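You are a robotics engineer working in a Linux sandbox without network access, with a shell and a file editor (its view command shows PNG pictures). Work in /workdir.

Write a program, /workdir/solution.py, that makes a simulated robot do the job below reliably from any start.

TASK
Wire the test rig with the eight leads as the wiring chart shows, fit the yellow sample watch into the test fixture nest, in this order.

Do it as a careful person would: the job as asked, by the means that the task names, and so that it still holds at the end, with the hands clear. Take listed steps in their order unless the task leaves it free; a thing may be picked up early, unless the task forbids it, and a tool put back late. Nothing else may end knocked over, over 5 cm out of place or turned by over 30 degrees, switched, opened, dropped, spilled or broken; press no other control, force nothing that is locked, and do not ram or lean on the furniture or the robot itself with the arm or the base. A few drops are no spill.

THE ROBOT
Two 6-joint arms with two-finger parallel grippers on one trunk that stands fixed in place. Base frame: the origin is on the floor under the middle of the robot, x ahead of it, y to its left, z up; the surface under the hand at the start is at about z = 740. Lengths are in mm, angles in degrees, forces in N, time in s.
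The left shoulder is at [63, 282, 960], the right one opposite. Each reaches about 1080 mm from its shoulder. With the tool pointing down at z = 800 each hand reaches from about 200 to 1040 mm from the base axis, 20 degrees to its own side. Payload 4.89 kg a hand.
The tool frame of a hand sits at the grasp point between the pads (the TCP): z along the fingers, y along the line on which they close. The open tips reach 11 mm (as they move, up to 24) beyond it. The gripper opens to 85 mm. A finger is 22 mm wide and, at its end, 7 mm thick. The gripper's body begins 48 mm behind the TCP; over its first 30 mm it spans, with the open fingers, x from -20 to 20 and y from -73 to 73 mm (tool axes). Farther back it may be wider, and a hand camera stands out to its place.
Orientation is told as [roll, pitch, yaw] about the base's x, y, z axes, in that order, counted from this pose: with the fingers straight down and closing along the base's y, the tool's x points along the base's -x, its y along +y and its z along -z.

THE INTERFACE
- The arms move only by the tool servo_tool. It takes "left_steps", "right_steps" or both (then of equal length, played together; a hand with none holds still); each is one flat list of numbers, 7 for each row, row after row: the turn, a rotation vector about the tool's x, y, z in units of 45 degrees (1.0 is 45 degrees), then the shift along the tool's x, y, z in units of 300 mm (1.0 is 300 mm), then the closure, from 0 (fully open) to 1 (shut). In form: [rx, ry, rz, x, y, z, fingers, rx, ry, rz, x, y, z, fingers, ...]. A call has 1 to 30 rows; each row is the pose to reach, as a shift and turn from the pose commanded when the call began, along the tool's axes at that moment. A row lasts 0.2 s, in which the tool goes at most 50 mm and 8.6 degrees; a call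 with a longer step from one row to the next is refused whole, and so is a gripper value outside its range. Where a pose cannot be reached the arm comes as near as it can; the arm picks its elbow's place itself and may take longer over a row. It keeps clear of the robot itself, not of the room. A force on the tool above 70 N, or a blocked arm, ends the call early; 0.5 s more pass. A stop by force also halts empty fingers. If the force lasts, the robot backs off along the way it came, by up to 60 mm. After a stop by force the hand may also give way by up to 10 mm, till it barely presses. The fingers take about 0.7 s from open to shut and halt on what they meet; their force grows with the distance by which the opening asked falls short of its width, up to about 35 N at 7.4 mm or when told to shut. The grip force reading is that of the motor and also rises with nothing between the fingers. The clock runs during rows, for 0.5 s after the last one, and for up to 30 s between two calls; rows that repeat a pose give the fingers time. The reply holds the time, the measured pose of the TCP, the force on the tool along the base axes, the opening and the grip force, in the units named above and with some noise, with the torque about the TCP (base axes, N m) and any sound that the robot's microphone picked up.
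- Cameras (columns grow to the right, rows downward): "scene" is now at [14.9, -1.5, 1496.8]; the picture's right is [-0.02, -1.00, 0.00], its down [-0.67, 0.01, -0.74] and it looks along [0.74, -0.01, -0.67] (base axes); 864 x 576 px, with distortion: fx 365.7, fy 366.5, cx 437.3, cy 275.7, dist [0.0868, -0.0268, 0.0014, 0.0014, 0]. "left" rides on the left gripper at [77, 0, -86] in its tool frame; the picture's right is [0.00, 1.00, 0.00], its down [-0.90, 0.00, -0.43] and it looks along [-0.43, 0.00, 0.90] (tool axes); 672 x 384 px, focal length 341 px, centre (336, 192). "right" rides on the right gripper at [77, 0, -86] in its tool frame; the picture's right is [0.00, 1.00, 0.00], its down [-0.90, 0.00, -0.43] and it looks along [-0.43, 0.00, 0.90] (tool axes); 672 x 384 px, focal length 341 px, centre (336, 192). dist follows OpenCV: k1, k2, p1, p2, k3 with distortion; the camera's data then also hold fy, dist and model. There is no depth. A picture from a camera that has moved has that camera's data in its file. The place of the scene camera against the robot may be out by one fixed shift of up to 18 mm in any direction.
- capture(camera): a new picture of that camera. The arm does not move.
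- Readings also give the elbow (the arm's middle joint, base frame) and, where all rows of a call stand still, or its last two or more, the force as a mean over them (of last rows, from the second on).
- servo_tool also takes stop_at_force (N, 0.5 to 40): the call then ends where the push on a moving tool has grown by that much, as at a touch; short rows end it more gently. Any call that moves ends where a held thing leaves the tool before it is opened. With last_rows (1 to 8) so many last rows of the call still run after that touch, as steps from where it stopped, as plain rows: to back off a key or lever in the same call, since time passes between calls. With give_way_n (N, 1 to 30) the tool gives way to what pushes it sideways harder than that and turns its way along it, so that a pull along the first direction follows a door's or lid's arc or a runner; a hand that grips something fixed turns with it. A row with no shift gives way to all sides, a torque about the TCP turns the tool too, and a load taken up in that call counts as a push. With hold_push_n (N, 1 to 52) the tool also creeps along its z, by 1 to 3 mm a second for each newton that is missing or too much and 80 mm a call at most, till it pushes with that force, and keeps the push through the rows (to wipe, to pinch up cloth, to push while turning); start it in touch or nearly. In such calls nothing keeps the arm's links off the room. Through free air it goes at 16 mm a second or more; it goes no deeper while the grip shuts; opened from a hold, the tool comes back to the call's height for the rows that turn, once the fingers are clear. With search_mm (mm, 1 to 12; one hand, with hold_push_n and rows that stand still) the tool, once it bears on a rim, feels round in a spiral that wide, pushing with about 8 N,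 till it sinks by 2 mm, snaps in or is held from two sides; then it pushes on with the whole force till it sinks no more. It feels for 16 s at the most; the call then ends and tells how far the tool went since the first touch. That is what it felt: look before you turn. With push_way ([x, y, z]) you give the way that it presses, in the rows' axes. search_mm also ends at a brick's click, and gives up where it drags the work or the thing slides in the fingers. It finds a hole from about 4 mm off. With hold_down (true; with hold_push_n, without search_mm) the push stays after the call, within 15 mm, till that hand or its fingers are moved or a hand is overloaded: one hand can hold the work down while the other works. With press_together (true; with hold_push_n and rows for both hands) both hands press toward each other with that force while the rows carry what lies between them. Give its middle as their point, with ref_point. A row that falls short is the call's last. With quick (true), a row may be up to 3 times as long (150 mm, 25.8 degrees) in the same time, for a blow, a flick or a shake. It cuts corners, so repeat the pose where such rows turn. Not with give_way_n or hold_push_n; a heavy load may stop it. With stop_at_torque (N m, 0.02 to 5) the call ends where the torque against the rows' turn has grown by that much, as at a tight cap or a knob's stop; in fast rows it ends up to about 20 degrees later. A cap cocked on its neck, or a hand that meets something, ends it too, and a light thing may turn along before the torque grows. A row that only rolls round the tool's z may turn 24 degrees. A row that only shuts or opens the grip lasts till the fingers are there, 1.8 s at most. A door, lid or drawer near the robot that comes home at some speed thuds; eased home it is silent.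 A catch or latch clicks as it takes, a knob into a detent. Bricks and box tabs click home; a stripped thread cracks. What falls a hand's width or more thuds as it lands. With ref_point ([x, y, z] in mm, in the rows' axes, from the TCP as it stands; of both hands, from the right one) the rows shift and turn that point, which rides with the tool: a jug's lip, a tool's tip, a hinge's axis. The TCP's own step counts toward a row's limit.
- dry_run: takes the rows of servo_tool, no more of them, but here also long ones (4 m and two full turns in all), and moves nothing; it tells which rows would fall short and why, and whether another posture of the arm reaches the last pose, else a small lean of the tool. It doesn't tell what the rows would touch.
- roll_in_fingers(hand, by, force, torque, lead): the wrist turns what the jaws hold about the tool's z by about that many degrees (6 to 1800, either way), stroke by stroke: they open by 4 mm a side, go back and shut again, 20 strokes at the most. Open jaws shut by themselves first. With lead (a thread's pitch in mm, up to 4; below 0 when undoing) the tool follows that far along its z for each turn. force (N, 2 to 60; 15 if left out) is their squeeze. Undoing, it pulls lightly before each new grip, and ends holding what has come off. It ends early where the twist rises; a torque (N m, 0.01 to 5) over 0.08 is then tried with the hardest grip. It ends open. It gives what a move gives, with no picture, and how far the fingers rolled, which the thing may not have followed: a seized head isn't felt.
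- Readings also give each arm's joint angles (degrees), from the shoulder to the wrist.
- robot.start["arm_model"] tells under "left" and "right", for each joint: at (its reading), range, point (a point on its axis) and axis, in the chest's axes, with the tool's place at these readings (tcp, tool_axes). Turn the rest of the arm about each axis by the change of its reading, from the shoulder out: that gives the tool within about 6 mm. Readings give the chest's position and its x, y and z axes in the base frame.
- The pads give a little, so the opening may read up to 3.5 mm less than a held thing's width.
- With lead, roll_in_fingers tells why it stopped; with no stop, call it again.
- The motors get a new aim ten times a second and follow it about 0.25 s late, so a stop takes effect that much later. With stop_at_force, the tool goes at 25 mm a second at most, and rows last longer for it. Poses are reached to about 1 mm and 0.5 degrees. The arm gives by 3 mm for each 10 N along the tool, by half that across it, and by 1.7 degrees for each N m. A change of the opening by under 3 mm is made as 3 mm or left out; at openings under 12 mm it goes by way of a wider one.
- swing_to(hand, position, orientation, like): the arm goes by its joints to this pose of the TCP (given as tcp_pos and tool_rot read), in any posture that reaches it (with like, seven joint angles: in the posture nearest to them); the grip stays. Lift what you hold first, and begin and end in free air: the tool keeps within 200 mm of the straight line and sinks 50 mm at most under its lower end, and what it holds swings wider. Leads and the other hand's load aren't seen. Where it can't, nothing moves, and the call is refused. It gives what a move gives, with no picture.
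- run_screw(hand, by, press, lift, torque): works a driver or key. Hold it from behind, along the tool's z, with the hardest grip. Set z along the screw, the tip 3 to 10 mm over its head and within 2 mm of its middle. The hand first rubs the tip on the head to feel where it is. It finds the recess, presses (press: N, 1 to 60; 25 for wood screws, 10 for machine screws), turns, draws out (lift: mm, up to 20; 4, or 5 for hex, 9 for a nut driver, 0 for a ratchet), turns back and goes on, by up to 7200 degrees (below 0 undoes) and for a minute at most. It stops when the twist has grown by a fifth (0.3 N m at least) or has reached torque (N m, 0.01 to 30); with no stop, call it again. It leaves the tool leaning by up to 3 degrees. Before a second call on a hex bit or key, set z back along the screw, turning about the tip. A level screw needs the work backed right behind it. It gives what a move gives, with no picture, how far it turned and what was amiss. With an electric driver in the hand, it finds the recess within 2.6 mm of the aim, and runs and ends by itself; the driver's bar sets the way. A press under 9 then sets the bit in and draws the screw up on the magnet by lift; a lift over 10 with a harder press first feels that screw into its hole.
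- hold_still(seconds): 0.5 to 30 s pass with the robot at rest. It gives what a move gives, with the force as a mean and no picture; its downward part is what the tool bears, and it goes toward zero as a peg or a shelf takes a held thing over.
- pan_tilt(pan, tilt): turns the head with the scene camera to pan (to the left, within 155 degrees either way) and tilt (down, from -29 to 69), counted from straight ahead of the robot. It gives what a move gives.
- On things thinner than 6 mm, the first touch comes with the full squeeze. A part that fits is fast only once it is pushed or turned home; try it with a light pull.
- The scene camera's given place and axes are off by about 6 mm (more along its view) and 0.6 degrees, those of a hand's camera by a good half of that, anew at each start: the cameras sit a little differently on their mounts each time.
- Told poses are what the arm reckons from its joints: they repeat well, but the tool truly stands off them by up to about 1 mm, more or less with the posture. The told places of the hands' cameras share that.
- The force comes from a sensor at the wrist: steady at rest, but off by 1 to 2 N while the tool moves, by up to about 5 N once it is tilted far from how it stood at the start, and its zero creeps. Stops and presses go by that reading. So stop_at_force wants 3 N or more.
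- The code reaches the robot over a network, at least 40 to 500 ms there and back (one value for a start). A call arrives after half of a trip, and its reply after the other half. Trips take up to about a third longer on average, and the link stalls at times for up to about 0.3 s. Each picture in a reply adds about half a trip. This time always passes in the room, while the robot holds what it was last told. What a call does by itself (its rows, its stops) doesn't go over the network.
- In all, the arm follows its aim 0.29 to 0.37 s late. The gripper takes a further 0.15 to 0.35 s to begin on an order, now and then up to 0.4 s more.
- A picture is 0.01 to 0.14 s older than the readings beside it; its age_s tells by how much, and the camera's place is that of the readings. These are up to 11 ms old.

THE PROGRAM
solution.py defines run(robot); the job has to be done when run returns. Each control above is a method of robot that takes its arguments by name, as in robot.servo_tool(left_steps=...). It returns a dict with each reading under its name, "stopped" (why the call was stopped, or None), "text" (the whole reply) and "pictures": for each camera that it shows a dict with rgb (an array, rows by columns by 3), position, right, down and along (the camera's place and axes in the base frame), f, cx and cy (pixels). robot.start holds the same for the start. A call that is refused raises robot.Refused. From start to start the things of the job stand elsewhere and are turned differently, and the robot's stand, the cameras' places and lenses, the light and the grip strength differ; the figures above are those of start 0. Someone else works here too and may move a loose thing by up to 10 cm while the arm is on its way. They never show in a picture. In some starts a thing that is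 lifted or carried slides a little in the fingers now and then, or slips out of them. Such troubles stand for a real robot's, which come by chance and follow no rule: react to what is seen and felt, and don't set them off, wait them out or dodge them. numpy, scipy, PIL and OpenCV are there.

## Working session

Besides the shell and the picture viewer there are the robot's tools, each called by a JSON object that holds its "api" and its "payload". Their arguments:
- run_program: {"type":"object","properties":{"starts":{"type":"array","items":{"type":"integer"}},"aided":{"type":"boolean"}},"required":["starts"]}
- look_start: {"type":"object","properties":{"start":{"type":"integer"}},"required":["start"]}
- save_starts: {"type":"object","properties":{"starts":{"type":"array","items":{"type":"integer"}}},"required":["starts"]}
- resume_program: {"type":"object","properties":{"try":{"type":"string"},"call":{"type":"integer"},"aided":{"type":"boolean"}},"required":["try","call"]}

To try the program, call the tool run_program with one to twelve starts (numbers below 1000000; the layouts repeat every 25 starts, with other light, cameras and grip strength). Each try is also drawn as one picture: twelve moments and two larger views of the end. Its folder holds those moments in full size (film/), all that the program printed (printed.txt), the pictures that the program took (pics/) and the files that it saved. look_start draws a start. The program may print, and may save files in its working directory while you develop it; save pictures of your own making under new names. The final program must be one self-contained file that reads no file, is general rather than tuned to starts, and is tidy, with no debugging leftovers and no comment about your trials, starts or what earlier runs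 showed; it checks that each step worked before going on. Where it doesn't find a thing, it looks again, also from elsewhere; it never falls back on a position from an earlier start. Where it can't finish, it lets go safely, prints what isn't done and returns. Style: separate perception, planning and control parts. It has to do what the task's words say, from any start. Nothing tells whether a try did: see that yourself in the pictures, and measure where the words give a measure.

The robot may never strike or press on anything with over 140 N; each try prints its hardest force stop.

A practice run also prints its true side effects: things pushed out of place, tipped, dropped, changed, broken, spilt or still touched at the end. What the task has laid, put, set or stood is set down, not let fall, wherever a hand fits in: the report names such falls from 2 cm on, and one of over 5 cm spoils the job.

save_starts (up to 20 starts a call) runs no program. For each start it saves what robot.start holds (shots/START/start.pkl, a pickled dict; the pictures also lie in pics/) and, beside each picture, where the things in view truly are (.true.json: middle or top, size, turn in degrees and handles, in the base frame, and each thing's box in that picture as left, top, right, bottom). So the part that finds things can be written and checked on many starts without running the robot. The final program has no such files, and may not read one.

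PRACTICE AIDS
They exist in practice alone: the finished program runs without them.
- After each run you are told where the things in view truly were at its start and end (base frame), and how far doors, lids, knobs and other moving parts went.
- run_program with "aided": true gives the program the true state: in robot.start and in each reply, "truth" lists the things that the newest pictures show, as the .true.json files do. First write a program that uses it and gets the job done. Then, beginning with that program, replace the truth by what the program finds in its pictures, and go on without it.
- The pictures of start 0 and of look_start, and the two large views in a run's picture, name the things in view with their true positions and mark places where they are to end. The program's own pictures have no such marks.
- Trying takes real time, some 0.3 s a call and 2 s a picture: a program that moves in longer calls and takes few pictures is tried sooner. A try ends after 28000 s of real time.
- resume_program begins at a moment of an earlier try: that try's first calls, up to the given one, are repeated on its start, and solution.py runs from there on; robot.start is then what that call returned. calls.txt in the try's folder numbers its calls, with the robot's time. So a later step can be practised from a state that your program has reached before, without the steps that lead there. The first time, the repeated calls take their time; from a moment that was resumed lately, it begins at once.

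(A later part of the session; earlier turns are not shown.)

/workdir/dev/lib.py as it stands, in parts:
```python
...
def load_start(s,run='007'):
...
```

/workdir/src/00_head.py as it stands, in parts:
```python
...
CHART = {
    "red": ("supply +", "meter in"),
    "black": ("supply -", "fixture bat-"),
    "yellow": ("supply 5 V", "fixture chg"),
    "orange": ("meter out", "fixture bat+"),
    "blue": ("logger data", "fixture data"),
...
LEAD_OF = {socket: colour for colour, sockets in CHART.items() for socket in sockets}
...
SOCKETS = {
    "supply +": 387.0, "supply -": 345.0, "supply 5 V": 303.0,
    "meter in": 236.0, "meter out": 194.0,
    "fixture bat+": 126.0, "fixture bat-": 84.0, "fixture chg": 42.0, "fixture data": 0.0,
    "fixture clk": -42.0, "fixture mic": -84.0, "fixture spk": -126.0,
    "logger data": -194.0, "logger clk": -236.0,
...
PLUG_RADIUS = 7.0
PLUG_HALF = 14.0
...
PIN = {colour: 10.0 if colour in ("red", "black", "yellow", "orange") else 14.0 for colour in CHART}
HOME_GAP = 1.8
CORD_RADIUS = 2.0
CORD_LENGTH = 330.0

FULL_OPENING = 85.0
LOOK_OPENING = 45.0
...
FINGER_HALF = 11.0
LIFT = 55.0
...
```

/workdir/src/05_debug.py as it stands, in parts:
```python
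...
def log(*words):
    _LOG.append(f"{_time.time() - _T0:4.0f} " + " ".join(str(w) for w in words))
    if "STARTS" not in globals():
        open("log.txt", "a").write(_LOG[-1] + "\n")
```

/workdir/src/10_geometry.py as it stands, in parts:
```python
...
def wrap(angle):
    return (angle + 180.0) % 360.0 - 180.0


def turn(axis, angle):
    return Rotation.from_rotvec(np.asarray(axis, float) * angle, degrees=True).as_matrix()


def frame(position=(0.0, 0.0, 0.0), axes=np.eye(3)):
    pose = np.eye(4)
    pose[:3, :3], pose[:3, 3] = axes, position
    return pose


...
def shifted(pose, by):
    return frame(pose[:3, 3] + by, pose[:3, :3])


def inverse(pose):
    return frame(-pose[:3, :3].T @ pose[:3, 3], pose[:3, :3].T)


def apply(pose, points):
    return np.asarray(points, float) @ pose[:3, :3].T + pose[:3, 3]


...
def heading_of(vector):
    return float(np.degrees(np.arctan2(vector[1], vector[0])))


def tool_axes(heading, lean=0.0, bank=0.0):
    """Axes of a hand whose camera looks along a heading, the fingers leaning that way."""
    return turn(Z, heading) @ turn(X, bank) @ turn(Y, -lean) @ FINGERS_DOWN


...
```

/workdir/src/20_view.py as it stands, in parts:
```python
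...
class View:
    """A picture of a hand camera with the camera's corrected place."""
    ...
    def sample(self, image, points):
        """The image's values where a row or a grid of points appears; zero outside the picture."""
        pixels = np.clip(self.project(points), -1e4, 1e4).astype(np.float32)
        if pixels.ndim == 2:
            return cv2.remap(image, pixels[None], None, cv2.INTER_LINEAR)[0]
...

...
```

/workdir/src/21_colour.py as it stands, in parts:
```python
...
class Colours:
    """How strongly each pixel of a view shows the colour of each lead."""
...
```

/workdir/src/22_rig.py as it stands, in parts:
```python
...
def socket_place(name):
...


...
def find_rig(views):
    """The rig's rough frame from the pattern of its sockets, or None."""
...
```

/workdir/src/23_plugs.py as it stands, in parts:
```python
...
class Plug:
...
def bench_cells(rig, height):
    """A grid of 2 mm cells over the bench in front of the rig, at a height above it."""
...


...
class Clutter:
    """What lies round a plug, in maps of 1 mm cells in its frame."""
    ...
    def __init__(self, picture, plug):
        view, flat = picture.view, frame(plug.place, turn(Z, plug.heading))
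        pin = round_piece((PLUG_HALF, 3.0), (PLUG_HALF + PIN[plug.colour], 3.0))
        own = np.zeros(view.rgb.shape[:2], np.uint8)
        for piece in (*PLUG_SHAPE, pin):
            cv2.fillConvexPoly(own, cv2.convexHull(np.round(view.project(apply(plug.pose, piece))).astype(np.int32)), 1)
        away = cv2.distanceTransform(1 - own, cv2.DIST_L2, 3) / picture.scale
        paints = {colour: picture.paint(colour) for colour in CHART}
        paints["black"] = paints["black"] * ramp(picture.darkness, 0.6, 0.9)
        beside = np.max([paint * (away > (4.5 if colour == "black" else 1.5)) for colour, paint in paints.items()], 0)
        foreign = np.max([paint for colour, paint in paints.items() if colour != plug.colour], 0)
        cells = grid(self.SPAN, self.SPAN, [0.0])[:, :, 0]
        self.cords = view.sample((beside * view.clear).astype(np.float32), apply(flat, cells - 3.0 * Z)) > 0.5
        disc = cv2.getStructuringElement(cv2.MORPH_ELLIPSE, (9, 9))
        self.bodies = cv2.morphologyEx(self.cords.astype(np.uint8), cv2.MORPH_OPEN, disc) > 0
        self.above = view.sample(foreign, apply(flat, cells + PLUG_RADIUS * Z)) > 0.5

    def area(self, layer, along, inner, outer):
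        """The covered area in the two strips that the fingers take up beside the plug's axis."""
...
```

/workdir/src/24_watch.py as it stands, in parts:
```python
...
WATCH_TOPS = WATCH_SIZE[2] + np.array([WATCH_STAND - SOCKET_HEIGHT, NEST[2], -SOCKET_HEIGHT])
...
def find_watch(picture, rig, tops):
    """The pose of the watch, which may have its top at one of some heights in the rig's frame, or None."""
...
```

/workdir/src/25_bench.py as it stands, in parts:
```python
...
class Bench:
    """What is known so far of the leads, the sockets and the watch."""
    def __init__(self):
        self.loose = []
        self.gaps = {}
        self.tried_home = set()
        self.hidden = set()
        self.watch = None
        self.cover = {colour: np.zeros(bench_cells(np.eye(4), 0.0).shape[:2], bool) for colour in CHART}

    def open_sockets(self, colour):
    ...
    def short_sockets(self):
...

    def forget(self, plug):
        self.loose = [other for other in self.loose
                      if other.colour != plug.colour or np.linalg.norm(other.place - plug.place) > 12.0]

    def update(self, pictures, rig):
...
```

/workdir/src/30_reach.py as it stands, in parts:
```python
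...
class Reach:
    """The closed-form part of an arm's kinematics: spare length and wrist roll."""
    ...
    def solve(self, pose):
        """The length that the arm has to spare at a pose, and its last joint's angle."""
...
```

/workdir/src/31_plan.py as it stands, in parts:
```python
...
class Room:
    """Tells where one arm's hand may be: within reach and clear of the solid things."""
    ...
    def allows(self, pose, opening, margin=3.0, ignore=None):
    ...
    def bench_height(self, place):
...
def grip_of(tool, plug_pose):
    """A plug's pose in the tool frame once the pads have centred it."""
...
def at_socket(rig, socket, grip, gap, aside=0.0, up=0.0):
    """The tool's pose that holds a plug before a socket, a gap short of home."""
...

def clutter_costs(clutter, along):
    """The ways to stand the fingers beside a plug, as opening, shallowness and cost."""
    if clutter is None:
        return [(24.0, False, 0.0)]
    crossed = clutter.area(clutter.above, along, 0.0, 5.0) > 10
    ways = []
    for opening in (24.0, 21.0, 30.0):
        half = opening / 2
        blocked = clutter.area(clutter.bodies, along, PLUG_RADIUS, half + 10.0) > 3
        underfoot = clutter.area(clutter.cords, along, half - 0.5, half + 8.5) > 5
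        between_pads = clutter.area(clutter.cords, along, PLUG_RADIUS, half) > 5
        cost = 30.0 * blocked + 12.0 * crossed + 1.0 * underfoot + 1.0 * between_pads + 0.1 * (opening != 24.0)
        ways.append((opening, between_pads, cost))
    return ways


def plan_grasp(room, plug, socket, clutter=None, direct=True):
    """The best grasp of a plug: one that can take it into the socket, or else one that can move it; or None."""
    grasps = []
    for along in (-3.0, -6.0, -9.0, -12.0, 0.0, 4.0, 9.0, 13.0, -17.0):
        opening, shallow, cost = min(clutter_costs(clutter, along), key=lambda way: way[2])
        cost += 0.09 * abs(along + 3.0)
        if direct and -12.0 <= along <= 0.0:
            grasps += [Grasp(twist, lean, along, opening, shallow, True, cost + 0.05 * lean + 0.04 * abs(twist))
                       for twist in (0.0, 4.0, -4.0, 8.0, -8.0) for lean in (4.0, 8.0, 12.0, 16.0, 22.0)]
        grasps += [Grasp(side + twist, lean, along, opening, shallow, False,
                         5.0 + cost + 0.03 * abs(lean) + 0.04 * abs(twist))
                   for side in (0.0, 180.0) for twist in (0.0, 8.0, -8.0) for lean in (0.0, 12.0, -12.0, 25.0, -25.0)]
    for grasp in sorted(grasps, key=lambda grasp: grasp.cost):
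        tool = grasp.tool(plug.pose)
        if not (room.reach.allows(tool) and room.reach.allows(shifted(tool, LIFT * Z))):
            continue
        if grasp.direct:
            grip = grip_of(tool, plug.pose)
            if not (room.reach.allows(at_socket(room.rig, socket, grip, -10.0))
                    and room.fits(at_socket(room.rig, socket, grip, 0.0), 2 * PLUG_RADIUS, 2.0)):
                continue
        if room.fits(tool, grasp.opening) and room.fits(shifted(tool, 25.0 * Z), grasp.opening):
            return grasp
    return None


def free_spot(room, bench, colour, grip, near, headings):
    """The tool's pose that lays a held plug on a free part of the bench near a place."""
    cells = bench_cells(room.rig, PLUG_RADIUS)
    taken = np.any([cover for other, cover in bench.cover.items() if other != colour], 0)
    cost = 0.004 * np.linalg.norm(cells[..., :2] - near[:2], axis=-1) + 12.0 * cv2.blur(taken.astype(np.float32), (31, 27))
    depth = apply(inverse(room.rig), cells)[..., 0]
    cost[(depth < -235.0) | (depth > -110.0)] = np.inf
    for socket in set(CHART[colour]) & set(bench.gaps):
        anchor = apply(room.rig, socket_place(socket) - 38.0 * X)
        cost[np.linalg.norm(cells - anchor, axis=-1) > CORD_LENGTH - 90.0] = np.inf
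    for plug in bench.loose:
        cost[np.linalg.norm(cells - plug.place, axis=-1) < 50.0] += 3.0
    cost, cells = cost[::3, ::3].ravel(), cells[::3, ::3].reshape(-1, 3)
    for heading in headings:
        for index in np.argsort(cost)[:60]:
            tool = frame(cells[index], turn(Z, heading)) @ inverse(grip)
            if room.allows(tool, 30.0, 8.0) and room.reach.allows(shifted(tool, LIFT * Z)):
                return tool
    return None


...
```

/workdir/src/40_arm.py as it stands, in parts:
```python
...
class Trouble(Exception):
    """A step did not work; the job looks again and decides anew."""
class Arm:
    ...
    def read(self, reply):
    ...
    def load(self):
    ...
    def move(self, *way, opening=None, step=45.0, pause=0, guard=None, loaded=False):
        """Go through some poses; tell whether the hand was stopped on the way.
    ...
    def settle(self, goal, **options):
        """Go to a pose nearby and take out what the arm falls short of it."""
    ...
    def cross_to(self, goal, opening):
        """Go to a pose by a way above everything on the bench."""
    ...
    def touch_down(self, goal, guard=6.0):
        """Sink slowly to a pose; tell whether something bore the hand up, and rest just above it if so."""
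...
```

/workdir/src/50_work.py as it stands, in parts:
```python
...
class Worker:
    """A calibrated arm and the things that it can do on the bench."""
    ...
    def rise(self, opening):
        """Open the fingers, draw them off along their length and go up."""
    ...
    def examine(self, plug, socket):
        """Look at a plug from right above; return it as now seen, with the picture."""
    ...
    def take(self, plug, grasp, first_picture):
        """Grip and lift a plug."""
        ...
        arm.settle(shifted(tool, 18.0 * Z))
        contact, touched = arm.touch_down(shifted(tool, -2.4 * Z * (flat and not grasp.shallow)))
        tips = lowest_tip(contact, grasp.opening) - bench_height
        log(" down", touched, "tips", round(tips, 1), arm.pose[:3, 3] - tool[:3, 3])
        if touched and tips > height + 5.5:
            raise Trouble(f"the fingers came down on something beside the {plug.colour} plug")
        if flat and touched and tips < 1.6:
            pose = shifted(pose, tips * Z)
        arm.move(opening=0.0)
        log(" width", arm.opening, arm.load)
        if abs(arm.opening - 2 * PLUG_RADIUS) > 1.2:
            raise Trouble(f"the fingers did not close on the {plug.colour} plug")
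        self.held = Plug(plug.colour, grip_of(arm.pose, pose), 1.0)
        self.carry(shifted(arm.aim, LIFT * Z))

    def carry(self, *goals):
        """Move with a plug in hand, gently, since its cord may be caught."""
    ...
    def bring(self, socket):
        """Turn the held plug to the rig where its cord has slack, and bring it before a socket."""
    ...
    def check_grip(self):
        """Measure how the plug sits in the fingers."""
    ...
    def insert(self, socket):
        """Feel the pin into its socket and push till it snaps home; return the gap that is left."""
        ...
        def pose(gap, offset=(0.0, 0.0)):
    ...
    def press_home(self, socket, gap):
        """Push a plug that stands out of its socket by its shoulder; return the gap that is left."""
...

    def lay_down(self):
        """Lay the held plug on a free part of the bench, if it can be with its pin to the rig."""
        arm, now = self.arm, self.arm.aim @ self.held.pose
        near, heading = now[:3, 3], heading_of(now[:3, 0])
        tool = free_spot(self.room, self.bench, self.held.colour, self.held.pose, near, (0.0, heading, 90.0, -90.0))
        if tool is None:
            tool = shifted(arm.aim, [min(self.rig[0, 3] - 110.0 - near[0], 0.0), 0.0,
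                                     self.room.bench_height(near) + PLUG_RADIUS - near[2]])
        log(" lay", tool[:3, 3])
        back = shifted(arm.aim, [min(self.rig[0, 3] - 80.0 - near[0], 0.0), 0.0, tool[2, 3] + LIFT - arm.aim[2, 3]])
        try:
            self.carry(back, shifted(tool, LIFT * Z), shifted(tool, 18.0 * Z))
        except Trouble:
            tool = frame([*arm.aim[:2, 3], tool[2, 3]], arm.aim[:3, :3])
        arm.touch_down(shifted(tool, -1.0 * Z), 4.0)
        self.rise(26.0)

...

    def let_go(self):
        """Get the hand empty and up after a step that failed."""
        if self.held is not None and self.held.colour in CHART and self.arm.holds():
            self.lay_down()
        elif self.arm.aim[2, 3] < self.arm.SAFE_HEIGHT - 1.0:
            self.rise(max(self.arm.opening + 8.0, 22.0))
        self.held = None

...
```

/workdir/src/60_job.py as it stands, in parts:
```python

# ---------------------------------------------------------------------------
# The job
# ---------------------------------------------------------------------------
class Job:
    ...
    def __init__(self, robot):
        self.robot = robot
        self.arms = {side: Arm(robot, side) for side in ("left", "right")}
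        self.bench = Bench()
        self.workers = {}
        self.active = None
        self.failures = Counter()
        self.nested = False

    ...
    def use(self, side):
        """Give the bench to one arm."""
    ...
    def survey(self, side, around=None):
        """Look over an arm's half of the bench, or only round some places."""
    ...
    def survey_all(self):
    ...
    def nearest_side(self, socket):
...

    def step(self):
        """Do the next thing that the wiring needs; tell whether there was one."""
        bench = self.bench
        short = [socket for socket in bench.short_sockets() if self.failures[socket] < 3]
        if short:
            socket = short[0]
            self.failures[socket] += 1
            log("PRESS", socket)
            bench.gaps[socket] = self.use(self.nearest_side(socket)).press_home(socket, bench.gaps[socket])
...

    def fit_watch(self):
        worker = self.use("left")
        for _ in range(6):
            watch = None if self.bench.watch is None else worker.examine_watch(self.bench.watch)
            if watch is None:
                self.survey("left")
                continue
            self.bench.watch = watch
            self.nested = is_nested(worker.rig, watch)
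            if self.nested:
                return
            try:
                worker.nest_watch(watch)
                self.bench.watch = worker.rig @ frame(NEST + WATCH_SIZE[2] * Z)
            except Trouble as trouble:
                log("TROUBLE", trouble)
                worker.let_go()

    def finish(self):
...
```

View /workdir/tmp/m.png

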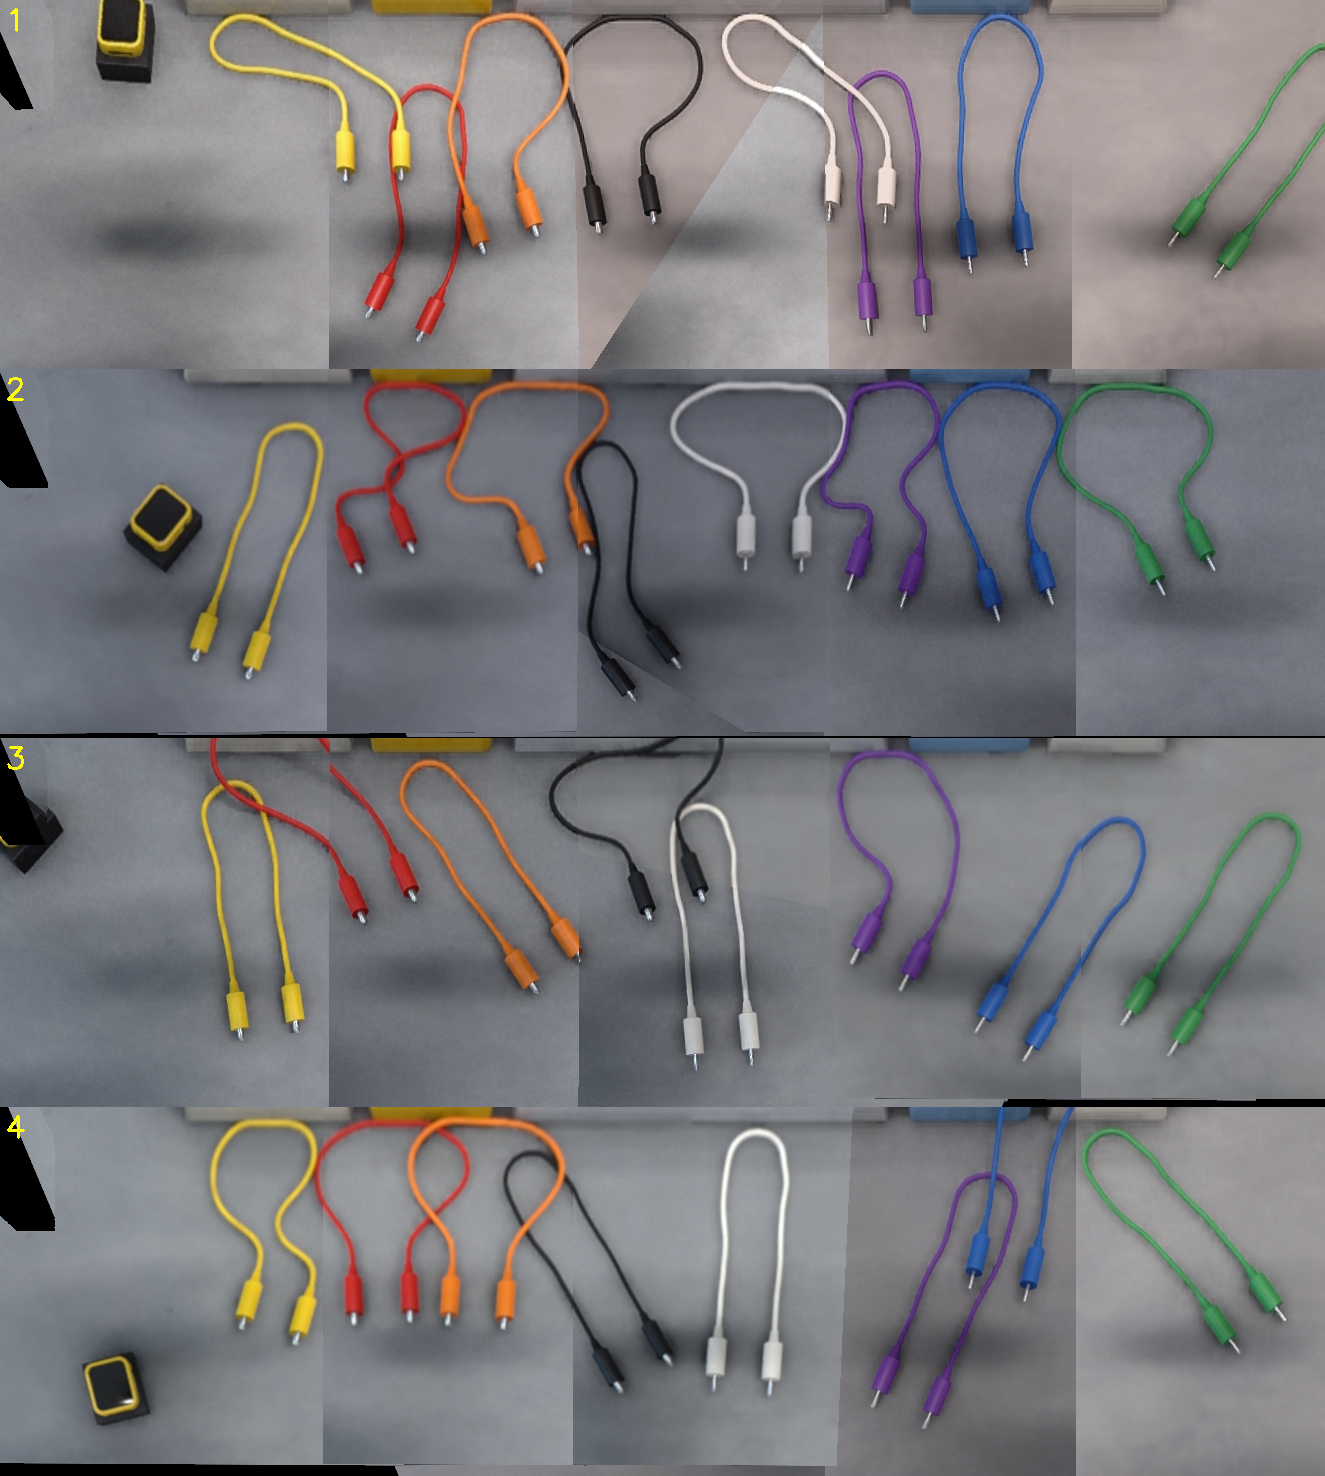

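View /workdir/tmp/m2.png

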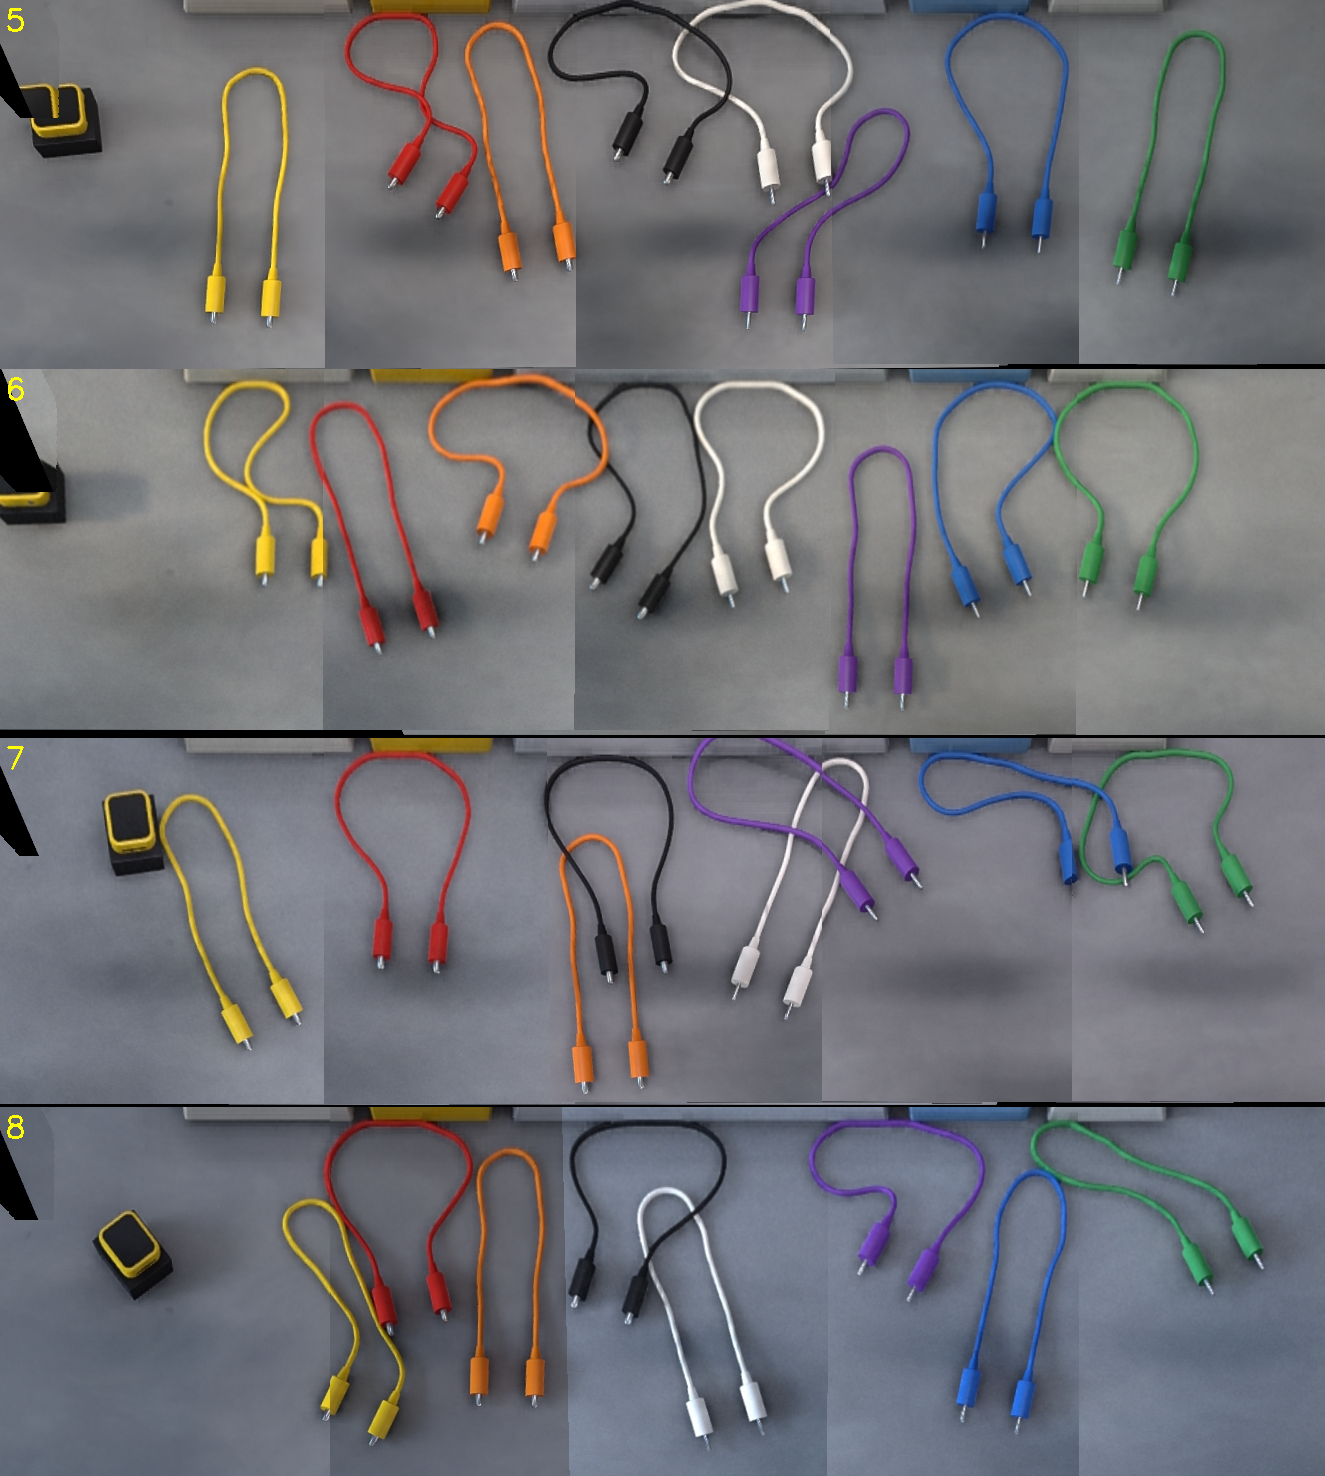

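```bash
cd /workdir && cp -r src tmp/src_v1 && python3 - <<'E'
import re
p='src/31_plan.py'; s=open(p).read()
a=s.index('def clutter_costs'); b=s.index('def plan_grasp')
s=s[:a]+'''def clutter_costs(clutter, along):
    """The ways to stand the fingers beside a plug, as opening, shallowness and cost."""
    if clutter is None:
        return [(24.0, False, 0.0)]
    crossed = any(abs(crossing - along) < FINGER_HALF + 2.0 for crossing in clutter.crossings)
    ways = []
    for opening in (24.0, 21.0, 18.0, 30.0):
        half = opening / 2
        blocked = clutter.area(clutter.bodies, along, PLUG_RADIUS, half + 4.0) > 3
        grazing = clutter.area(clutter.bodies, along, PLUG_RADIUS, half + 9.0) > 3
        underfoot = clutter.area(clutter.cords, along, half - 0.5, half + 8.5) > 5
        between_pads = clutter.area(clutter.cords, along, PLUG_RADIUS, half) > 5
        cost = 30.0 * blocked + 12.0 * crossed + 2.0 * grazing + underfoot + between_pads + 0.01 * (opening - 24.0) ** 2
        ways.append((opening, between_pads, cost))
    return ways


'''+s[b:]
a=s.index('def free_spot'); b=s.index('# ---------------------------------------------------------------------------\n# Planning: the watch')
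s=s[:a]+'''def free_places(rig, bench, colour, near):
    """Places for a plug on the bench within its cord's length, the freest and nearest first."""
    cells = bench_cells(rig, PLUG_RADIUS)
    taken = np.any([cover for other, cover in bench.cover.items() if other != colour], 0)
    cost = 0.01 * np.linalg.norm(cells[..., :2] - near[:2], axis=-1) + 12.0 * cv2.blur(taken.astype(np.float32), (31, 27))
    depth = apply(inverse(rig), cells)[..., 0]
    cost[(depth < -235.0) | (depth > -130.0)] = np.inf
    for socket in set(CHART[colour]) & set(bench.gaps):
        anchor = apply(rig, socket_place(socket) - 38.0 * X)
        cost[np.linalg.norm(cells - anchor, axis=-1) > CORD_LENGTH - 70.0] = np.inf
    for plug in bench.loose:
        cost[np.linalg.norm(cells - plug.place, axis=-1) < 60.0] += 3.0
    if bench.watch is not None:
        cost[np.linalg.norm(cells - bench.watch[:3, 3], axis=-1) < 130.0] = np.inf
    cost, cells = cost[::5, ::5].ravel(), cells[::5, ::5].reshape(-1, 3)
    return cells[np.argsort(cost)[:np.isfinite(cost).sum()]]


def plan_laying(room, places, grip, headings):
    """The tool's pose that lays a held plug on one of some places, or None."""
    for heading, place in itertools.product(headings, places[:300]):
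        tool = frame(place, turn(Z, heading)) @ inverse(grip)
        if room.reach.allows(shifted(tool, LIFT * Z)) and room.allows(tool, 30.0, 8.0):
            return tool
    return None


# ---------------------------------------------------------------------------
# Planning: which plug comes next
# ---------------------------------------------------------------------------

@dataclass
class Transfer:
    """An arm taking a plug to a socket, turning it by some angle about the upright."""
    side: str
    plug: Plug
    socket: str
    angle: float
    cost: float


def transfers(bench, rooms, colour):
    """All ways to take a loose plug of a lead toward one of its open sockets."""
    plugs = [plug for plug in bench.loose if plug.colour == colour]
    for plug, socket, (side, room) in itertools.product(plugs, bench.open_sockets(colour), rooms.items()):
        grasp = plan_grasp(room, plug, socket)
        if grasp is None:
            continue
        facing = frame(apply(room.rig, socket_place(socket)), tool_axes(0.0, 22.0))
        roll = room.reach.solve(facing)[1] - room.reach.solve(grasp.tool(plug.pose))[1]
        cost = grasp.cost + 8.0 * (not grasp.direct and not room.reach.allows(facing))
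        yield Transfer(side, plug, socket, roll + wrap(-plug.heading - roll), cost)


def pairing_cost(first, second, rig):
    """What speaks against two transfers in this order: loops in the cord, and dragging the second plug."""
    apart = second.plug.place - first.plug.place
    to_the_left = np.sign(apart @ (first.plug.pose[:3, 1] + second.plug.pose[:3, 1]))
    bend = -180.0 * to_the_left + wrap(second.plug.heading - first.plug.heading) + second.angle - first.angle
    loops = abs(bend + 180.0 * np.sign(SOCKETS[second.socket] - SOCKETS[first.socket])) / 360.0
    drag = max(np.linalg.norm(second.plug.place - apply(rig, socket_place(first.socket))) - 280.0, 0.0)
    sweeps_over = to_the_left * first.angle < 0
    return 2.5 * loops + 0.03 * drag + 0.4 * sweeps_over + 1.0 * (first.side != second.side)


def next_transfer(bench, rooms, active, failures):
    """The transfer to do next, or None.

    A lead that has been begun is finished first. Otherwise the lead nearest to the rig
    comes first: it lies on top, and wired cords would come to lie over its plugs.
    """
    def rank(colour):
        nearest = max((plug.place[0] for plug in bench.loose if plug.colour == colour), default=0.0)
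        return failures[colour] // 3, len(bench.open_sockets(colour)), -nearest

    def cost(first, ways):
        seconds = [second.cost + pairing_cost(first, second, rooms[first.side].rig)
                   for second in ways if second.plug is not first.plug and second.socket != first.socket]
        return (1.1 * first.cost + min(seconds, default=0.0) + 0.3 * (first.side != active)
                + 2.0 * (first.socket in bench.hidden) + 6.0 * bench.setbacks_at(first.plug))

    for colour in sorted(CHART, key=rank):
        ways = list(transfers(bench, rooms, colour))
        if ways:
            return min(ways, key=lambda first: cost(first, ways))
    return None


'''+s[b:]
s=s.replace('''def plan_grasp(room, plug, socket, clutter=None, direct=True):''','''def plan_grasp(room, plug, socket, clutter=None):''')
s=s.replace("if direct and -12.0 <= along <= 0.0:","if -12.0 <= along <= 0.0:")
open(p,'w').write(s)

p='src/23_plugs.py'; s=open(p).read()
s=s.replace('''        self.above = view.sample(foreign, apply(flat, cells + PLUG_RADIUS * Z)) > 0.5
''','''        above = view.sample(foreign, apply(flat, cells + PLUG_RADIUS * Z))[:, np.abs(self.SPAN) <= 4.0] > 0.5
        alike = view.sample(paints[plug.colour] * (away > 1.5), apply(flat, cells + 4.0 * Z)) > 0.5
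        flanks = [ndimage.binary_dilation(alike[:, np.abs(self.SPAN - side * 10.0) <= 1.0].any(1), iterations=5)
                  for side in (-1, 1)]
        on_body = np.abs(self.SPAN) < PLUG_HALF - 1.0
        self.under_own_cord = plug.colour != "black" and bool(np.any(flanks[0] & flanks[1] & on_body))
        self.crossings = self.SPAN[((above.sum(1) >= 4) | (flanks[0] & flanks[1] & self.under_own_cord)) & on_body]
''')
open(p,'w').write(s)

p='src/25_bench.py'; s=open(p).read()
s=s.replace('''        self.hidden = set()
''','''        self.hidden = set()
        self.setbacks = []
''')
s=s.replace('''    def forget(self, plug):''','''    def setbacks_at(self, plug):
        """How often this plug could not be taken where it lies."""
        return sum(other.colour == plug.colour and np.linalg.norm(other.place - plug.place) < 15.0
                   for other in self.setbacks)

    def forget(self, plug):''')
open(p,'w').write(s)

p='src/50_work.py'; s=open(p).read()
a=s.index('    def lay_down(self):'); b=s.index('    def let_go(self):')
s=s[:a]+'''    def unplug(self, socket):
        """Grip a plug in its socket and pull it out."""
        arm, gap = self.arm, self.bench.gaps.pop(socket)
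        self.bench.tried_home.discard(socket)
        plug = Plug(LEAD_OF[socket], self.rig @ frame(socket_place(socket) - (PLUG_HALF + max(gap, 0.0)) * X), 1.0)
        grasp = plan_grasp(self.room, plug, socket)
        if grasp is None or not grasp.direct:
            raise Trouble(f"there is no grasp of the plug in {socket}")
        tool = grasp.tool(plug.pose)
        arm.cross_to(shifted(tool, 30.0 * Z), grasp.opening)
        arm.settle(shifted(tool, 18.0 * Z))
        if arm.touch_down(tool)[0][2, 3] > tool[2, 3] + 4.0:
            raise Trouble(f"the fingers find no room beside the plug in {socket}")
        self.grip(plug)
        arm.move(at_socket(self.rig, socket, self.held.pose, PIN[plug.colour] + 14.0), step=3.0, pause=1, loaded=True)
        log(" unplug", arm.load, arm.opening)
        self.carry(at_socket(self.rig, socket, self.held.pose, 68.0, up=30.0))

    def draw_out(self, socket):
        """Hoist the held plug till its lead hangs free, and lay the other end out on the bench."""
        front = apply(self.rig, socket_place(socket) - 230.0 * X)
        facing = at_socket(self.rig, socket, self.held.pose, 68.0, up=30.0)
        for place in free_places(self.rig, self.bench, self.held.colour, front):
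            top = frame(place + [35.0, 0.0, LEAD_HANG + 30.0], facing[:3, :3])
            if self.arm.reach.allows(top):
                log(" draw out to", place)
                self.carry(frame(top[:3, 3] * [1, 1, 0] + 950.0 * Z, facing[:3, :3]), top)
                self.picture()  # log
                self.carry(shifted(top, -50.0 * Z), shifted(facing, 120.0 * Z), facing)
                return

    def lay_down(self, socket=None):
        """Lay the held plug on a free part of the bench, before its socket and with its pin to the rig if it can."""
        arm, now = self.arm, self.arm.aim @ self.held.pose
        here = now[:3, 3]
        near = here if socket is None else apply(self.rig, socket_place(socket) - 170.0 * X)
        tool = plan_laying(self.room, free_places(self.rig, self.bench, self.held.colour, near), self.held.pose,
                           (0.0, heading_of(now[:3, 0]), 90.0, -90.0))
        if tool is None:
            tool = shifted(arm.aim, [min(self.rig[0, 3] - 110.0 - here[0], 0.0), 0.0,
                                     self.room.bench_height(here) + PLUG_RADIUS - here[2]])
        log(" lay", tool[:3, 3])
        back = shifted(arm.aim, [min(self.rig[0, 3] - 80.0 - here[0], 0.0), 0.0, tool[2, 3] + LIFT - arm.aim[2, 3]])
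        try:
            self.carry(back, shifted(tool, LIFT * Z), shifted(tool, 18.0 * Z))
        except Trouble:
            tool = frame([*arm.aim[:2, 3], tool[2, 3]], arm.aim[:3, :3])
        arm.touch_down(shifted(tool, -1.0 * Z), 4.0)
        self.rise(26.0)

    def plug_in(self, plug, socket, tangled):
        """Take a plug into its socket, or lay it where that can be done; return the gap, or None."""
        alone = len(self.bench.open_sockets(plug.colour)) == 1
        plug, picture = self.examine(plug, socket)
        clutter = Clutter(picture, plug)
        grasp = plan_grasp(self.room, plug, socket, clutter)
        log(" grasp", grasp, clutter.under_own_cord, clutter.crossings)
        if grasp is None:
            raise Trouble(f"there is no grasp of the {plug.colour} plug")
        if (clutter.under_own_cord or not grasp.direct and grasp.cost > 12.0) and not alone \\
                and not self.bench.setbacks_at(plug):
            raise Trouble(f"the {plug.colour} plug is hemmed in")
        self.take(plug, grasp, picture)
        if not grasp.direct:
            self.lay_down(socket)
            return None
        if tangled and not alone:
            self.draw_out(socket)
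        self.bring(socket)
        self.check_grip()
        return self.insert(socket)

    def rework(self, socket):
        """Free a lead's loose end by its plugged one, and plug that in again; return the gap."""
        self.unplug(socket)
        self.check_grip()
        self.draw_out(socket)
        self.check_grip()
        return self.insert(socket)

'''+s[b:]
s=s.replace('''        arm.move(opening=0.0)
        log(" width", arm.opening, arm.load)
        if abs(arm.opening - 2 * PLUG_RADIUS) > 1.2:
            raise Trouble(f"the fingers did not close on the {plug.colour} plug")
        self.held = Plug(plug.colour, grip_of(arm.pose, pose), 1.0)
        self.carry(shifted(arm.aim, LIFT * Z))
''','''        self.grip(replace(plug, pose=pose))
        self.carry(shifted(arm.aim, LIFT * Z))

    def grip(self, plug):
        self.arm.move(opening=0.0)
        log(" width", self.arm.opening, self.arm.load)
        if abs(self.arm.opening - 2 * PLUG_RADIUS) > 1.2:
            raise Trouble(f"the fingers did not close on the {plug.colour} plug")
        self.held = replace(plug, pose=grip_of(self.arm.pose, plug.pose))
''')
open(p,'w').write(s)

p='src/00_head.py'; s=open(p).read()
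s=s.replace("CORD_LENGTH = 330.0\n","CORD_LENGTH = 330.0\nLEAD_HANG = 400.0\n")
open(p,'w').write(s)

p='src/60_job.py'; s=open(p).read()
a=s.index('    def step(self):'); b=s.index('    def fit_watch(self):')
s=s[:a]+'''    def attempt(self, colour, socket, side, work):
        """Let an arm work on a socket, note how that went, and look at what is not known for sure."""
        bench, worker = self.bench, self.use(side)
        around = [plug.place for plug in bench.loose if plug.colour == colour]
        around += [apply(worker.rig, socket_place(socket))]
        try:
            gap = work(worker)
        except Trouble as trouble:
            log("TROUBLE", trouble)
            print("trouble:", trouble)  # log
            self.failures[colour] += 1
            worker.let_go()
            gap = None
        if gap is not None:
            bench.gaps[socket] = gap
            if gap <= HOME_GAP:
                bench.tried_home.add(socket)
        return gap is not None, around

    def press_next(self):
        """Press home a plug that stands out; tell whether there was one."""
        for socket in self.bench.short_sockets():
            if self.presses[socket] < 3:
                self.presses[socket] += 1
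                log("PRESS", socket)
                side, gap = self.nearest_side(socket), self.bench.gaps[socket]
                self.attempt(LEAD_OF[socket], socket, side, lambda worker: worker.press_home(socket, gap))
                return True
        return False

    def plug_next(self):
        """Take the next loose plug to its socket; tell whether there was one."""
        bench = self.bench
        rooms = {side: worker.room for side, worker in self.workers.items()}
        transfer = next_transfer(bench, rooms, self.active, self.failures)
        if transfer is None:
            return False
        plug, socket, colour = transfer.plug, transfer.socket, transfer.plug.colour
        if self.failures[colour] >= 3 * (self.reworks[colour] + 1) and self.rework(colour):
            return True
        log("PLUG", colour, plug.place, round(plug.heading), "->", socket, transfer.side, round(transfer.angle))
        tangled = sum(other.colour == colour for other in bench.loose) < len(bench.open_sockets(colour))
        plugged, around = self.attempt(colour, socket, transfer.side, lambda worker: worker.plug_in(plug, socket, tangled))
        bench.forget(plug)
        if not plugged:
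            bench.setbacks.append(plug)
        if not plugged or tangled or not bench.open_sockets(colour):
            self.survey(transfer.side, around)
        return True

    def rework(self, colour):
        """Draw out a lead whose second plug cannot be had; tell whether there was one to draw it by."""
        sockets = [socket for socket in CHART[colour] if socket in self.bench.gaps]
        if len(sockets) != 1 or self.reworks[colour] >= 3:
            return False
        self.reworks[colour] += 1
        log("REWORK", sockets[0])
        side = self.nearest_side(sockets[0])
        self.survey(side, self.attempt(colour, sockets[0], side, lambda worker: worker.rework(sockets[0]))[1])
        return True

    def wire(self):
        checked = False
        for _ in range(self.STEPS):
            if self.press_next() or self.plug_next():
                checked = False
            elif not checked:
                self.survey_all()
                checked = True
            elif any(self.rework(colour) for colour in CHART):
                checked = False
            else:
                break

'''+s[b:]
s=s.replace("        self.failures = Counter()\n","        self.failures, self.presses, self.reworks = Counter(), Counter(), Counter()\n")
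open(p,'w').write(s)
E
cat > dev/t7.py <<'E'
exec(open('/workdir/dev/lib.py').read())
S=pickle.load(open('/workdir/shots/0/start.pkl','rb'))
for s in map(int,sys.argv[1:]):
    D=load_start(s); b=Bench(); rooms={}
    for side in ('right','left'):
        rig=D[side]['rig']; rooms[side]=Room(Reach(S['arm_model'][side],np.array(S['chest position'])),rig,b)
        P=[Colours(v,rig) for v in D[side]['over']]
        if side=='left': b.watch=find_watch(P[2],rig,WATCH_TOPS)
        b.update(P,rig)
    print(s,len(b.loose),b.hidden,b.gaps)
    act='left'; t0=time.time()
    while True:
        c=next_transfer(b,rooms,act,Counter())
        if c is None: break
        act,p,so=c.side,c.plug,c.socket; g=plan_grasp(rooms[act],p,so); b.forget(p); b.gaps[so]=0
        print(' ',act[0],p.colour[:3],'%d,%d'%tuple(p.place[:2]),so,round(c.angle),'' if g.direct else 'INDIRECT',end=';')
    print(round(time.time()-t0))
E
python3 dev/t7.py 25 1 3 11
cat > dev/x_watch.py <<'E'


def run(robot):
    job = Job(robot)
    job.VIEWS = {"left": (260.0, 390.0, 520.0), "right": ()}
    views = [View(robot.start["pictures"][side], np.eye(4), arm.pose, arm.opening) for side, arm in job.arms.items()]
    job.use("left")
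    job.workers["left"] = Worker(job.arms["left"], find_rig(views), job.bench)
    job.survey("left")
    job.fit_watch()
    job.finish()
    print(job.nested)
E
./dev/build.sh dev/x_watch.py
```

```text
25 16 set() {}
  l ora 795,174 fixture bat+ 176 ;  l ora 798,131 meter out 176 ;  r gre 787,-378 tester out 186 ;  r gre 783,-422 fixture mic 186 ;  r pur 774,-55 fixture spk -177 ;  r pur 776,-11 tester in -177 ;  l red 749,328 supply + -173 ;  l red 754,372 meter in -173 ;  r whi 690,-36 fixture clk -177 ;  r whi 692,7 logger clk -177 ;  r blu 690,-169 logger data -167 ;  l blu 680,-212 fixture data 193 ;  l yel 674,325 supply 5 V -178 ;  l yel 676,369 fixture chg -178 ;  l bla 657,87 fixture bat- 181 ;  l bla 656,43 supply - 181 ;1
1 16 set() {}
  l yel 786,368 supply 5 V -182 ;  l yel 787,323 fixture chg 178 ;  r whi 761,-65 fixture clk -178 ;  r whi 763,-21 logger clk -178 ;  l bla 744,169 fixture bat- 169 ;  l bla 753,125 supply - 170 ;  l ora 728,265 fixture bat+ 163 ;  l ora 741,223 meter out 162 ;  r gre 733,-305 tester out -144 ;  r gre 707,-341 fixture mic -144 ;  r blu 723,-171 fixture data -187 ;  r blu 718,-127 logger data -187 ;  l red 657,301 supply + -155 ;  l red 676,341 meter in -155 ;  r pur 672,-92 fixture spk -184 ;  r pur 669,-48 tester in -184 ;1
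3 16 {'fixture data'} {}
  l red 780,210 meter in 156 ;  l red 798,170 supply + 156 INDIRECT;  l bla 782,-19 fixture bat- 161 ;  l bla 797,-61 supply - 161 ;  r pur 730,-238 fixture spk -152 ;  r pur 751,-200 tester in -152 ;  l ora 723,77 fixture bat+ 146 ;  l ora 748,41 meter out 146 ;  r gre 703,-418 tester out -147 ;  r gre 679,-454 fixture mic -147 ;  r blu 697,-299 logger data -149 ;  r blu 675,-336 fixture data -149 ;  l yel 697,261 supply 5 V 172 ;  l yel 690,305 fixture chg 172 ;  r whi 674,-104 fixture clk -185 ;  r whi 670,-60 logger clk -185 ;1
11 16 set() {}
  l red 804,229 meter in 170 ;  l red 811,185 supply + 171 ;  l bla 810,-20 fixture bat- 186 ;  l bla 805,-64 supply - 186 ;  l yel 750,373 supply 5 V 149 ;  l yel 727,410 fixture chg 149 ;  r blu 711,-218 logger data 163 ;  r blu 724,-260 fixture data 163 ;  r gre 700,-364 tester out 183 ;  r gre 698,-408 fixture mic 182 ;  r whi 660,-42 logger clk 155 ;  r whi 679,-82 fixture clk 155 ;  r pur 673,-180 fixture spk -182 ;  r pur 672,-136 tester in -182 ;  l ora 652,163 fixture bat+ 169 ;  l ora 660,120 meter out 169 ;1
```

{"api": "run_program", "payload": {"starts": [1,7]}}

```text
start 1: the program ran to its end; ended at 123 s after 72 calls; force stops 0; side effects: none; picture: runs/009_start1/film.png
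truly, at the start (base frame, mm): red lead middle [769.0, 302.0, 743.0]; red plug middle [677.0, 341.0, 747.0], turned -115.0 degrees; red plug middle [658.0, 301.0, 747.0], turned -115.0 degrees; black lead middle [844.0, 143.0, 743.0]; black plug middle [745.0, 169.0, 747.0], turned -79.0 degrees; black plug middle [753.0, 126.0, 747.0], turned -79.0 degrees; yellow lead middle [858.0, 403.0, 743.0]; yellow plug middle [786.0, 368.0, 747.0], turned -89.0 degrees; yellow plug middle [787.0, 324.0, 747.0], turned -89.0 degrees; orange lead middle [833.0, 243.0, 744.0]; orange plug middle [728.0, 265.0, 747.0], turned -72.0 degrees; orange plug middle [741.0, 223.0, 747.0], turned -72.0 degrees; blue lead middle [826.0, -151.0, 743.0]; blue plug middle [716.0, -128.0, 747.0], turned -83.0 degrees; blue plug middle [721.0, -172.0, 747.0], turned -83.0 degrees; white lead middle [844.0, 2.0, 744.0]
truly, at the end (base frame, mm): red lead middle [769.0, 302.0, 743.0]; red plug middle [677.0, 341.0, 747.0], turned -115.0 degrees; red plug middle [658.0, 301.0, 747.0], turned -115.0 degrees; black lead middle [844.0, 143.0, 743.0]; black plug middle [745.0, 169.0, 747.0], turned -79.0 degrees; black plug middle [753.0, 126.0, 747.0], turned -79.0 degrees; yellow lead middle [858.0, 403.0, 743.0]; yellow plug middle [786.0, 368.0, 747.0], turned -89.0 degrees; yellow plug middle [787.0, 324.0, 747.0], turned -89.0 degrees; orange lead middle [833.0, 243.0, 744.0]; orange plug middle [728.0, 265.0, 747.0], turned -72.0 degrees; orange plug middle [741.0, 223.0, 747.0], turned -72.0 degrees; blue lead middle [826.0, -151.0, 743.0]; blue plug middle [716.0, -128.0, 747.0], turned -83.0 degrees; blue plug middle [721.0, -172.0, 747.0], turned -83.0 degrees; white lead middle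 [844.0, 2.0, 744.0]
False

start 7: the program ran to its end; ended at 135 s after 72 calls; force stops 0; side effects: none; picture: runs/009_start7/film.png
truly, at the start (base frame, mm): red lead middle [844.0, 171.0, 743.0]; red plug middle [748.0, 189.0, 747.0], turned -94.0 degrees; red plug middle [744.0, 145.0, 747.0], turned -94.0 degrees; black lead middle [840.0, 7.0, 744.0]; black plug middle [737.0, 10.0, 747.0], turned -80.0 degrees; black plug middle [745.0, -33.0, 747.0], turned -80.0 degrees; yellow lead middle [791.0, 325.0, 743.0]; yellow plug middle [682.0, 306.0, 747.0], turned -63.0 degrees; yellow plug middle [702.0, 267.0, 747.0], turned -63.0 degrees; orange lead middle [759.0, 16.0, 743.0]; orange plug middle [651.0, 28.0, 747.0], turned -85.0 degrees; orange plug middle [655.0, -16.0, 747.0], turned -85.0 degrees; blue lead middle [870.0, -314.0, 743.0]; blue plug middle [806.0, -359.0, 747.0], turned -81.0 degrees; blue plug middle [813.0, -403.0, 747.0], turned -81.0 degrees; white lead middle [820.0, -157.0, 743.0]
truly, at the end (base frame, mm): red lead middle [844.0, 171.0, 743.0]; red plug middle [748.0, 189.0, 747.0], turned -94.0 degrees; red plug middle [744.0, 145.0, 747.0], turned -94.0 degrees; black lead middle [840.0, 7.0, 744.0]; black plug middle [737.0, 10.0, 747.0], turned -80.0 degrees; black plug middle [745.0, -33.0, 747.0], turned -80.0 degrees; yellow lead middle [791.0, 325.0, 743.0]; yellow plug middle [682.0, 306.0, 747.0], turned -63.0 degrees; yellow plug middle [702.0, 267.0, 747.0], turned -63.0 degrees; orange lead middle [759.0, 16.0, 743.0]; orange plug middle [651.0, 28.0, 747.0], turned -85.0 degrees; orange plug middle [655.0, -16.0, 747.0], turned -85.0 degrees; blue lead middle [870.0, -314.0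, 743.0]; blue plug middle [806.0, -359.0, 747.0], turned -81.0 degrees; blue plug middle [813.0, -403.0, 747.0], turned -81.0 degrees; white lead middle [820.0, -157.0, 743.0]
False
```

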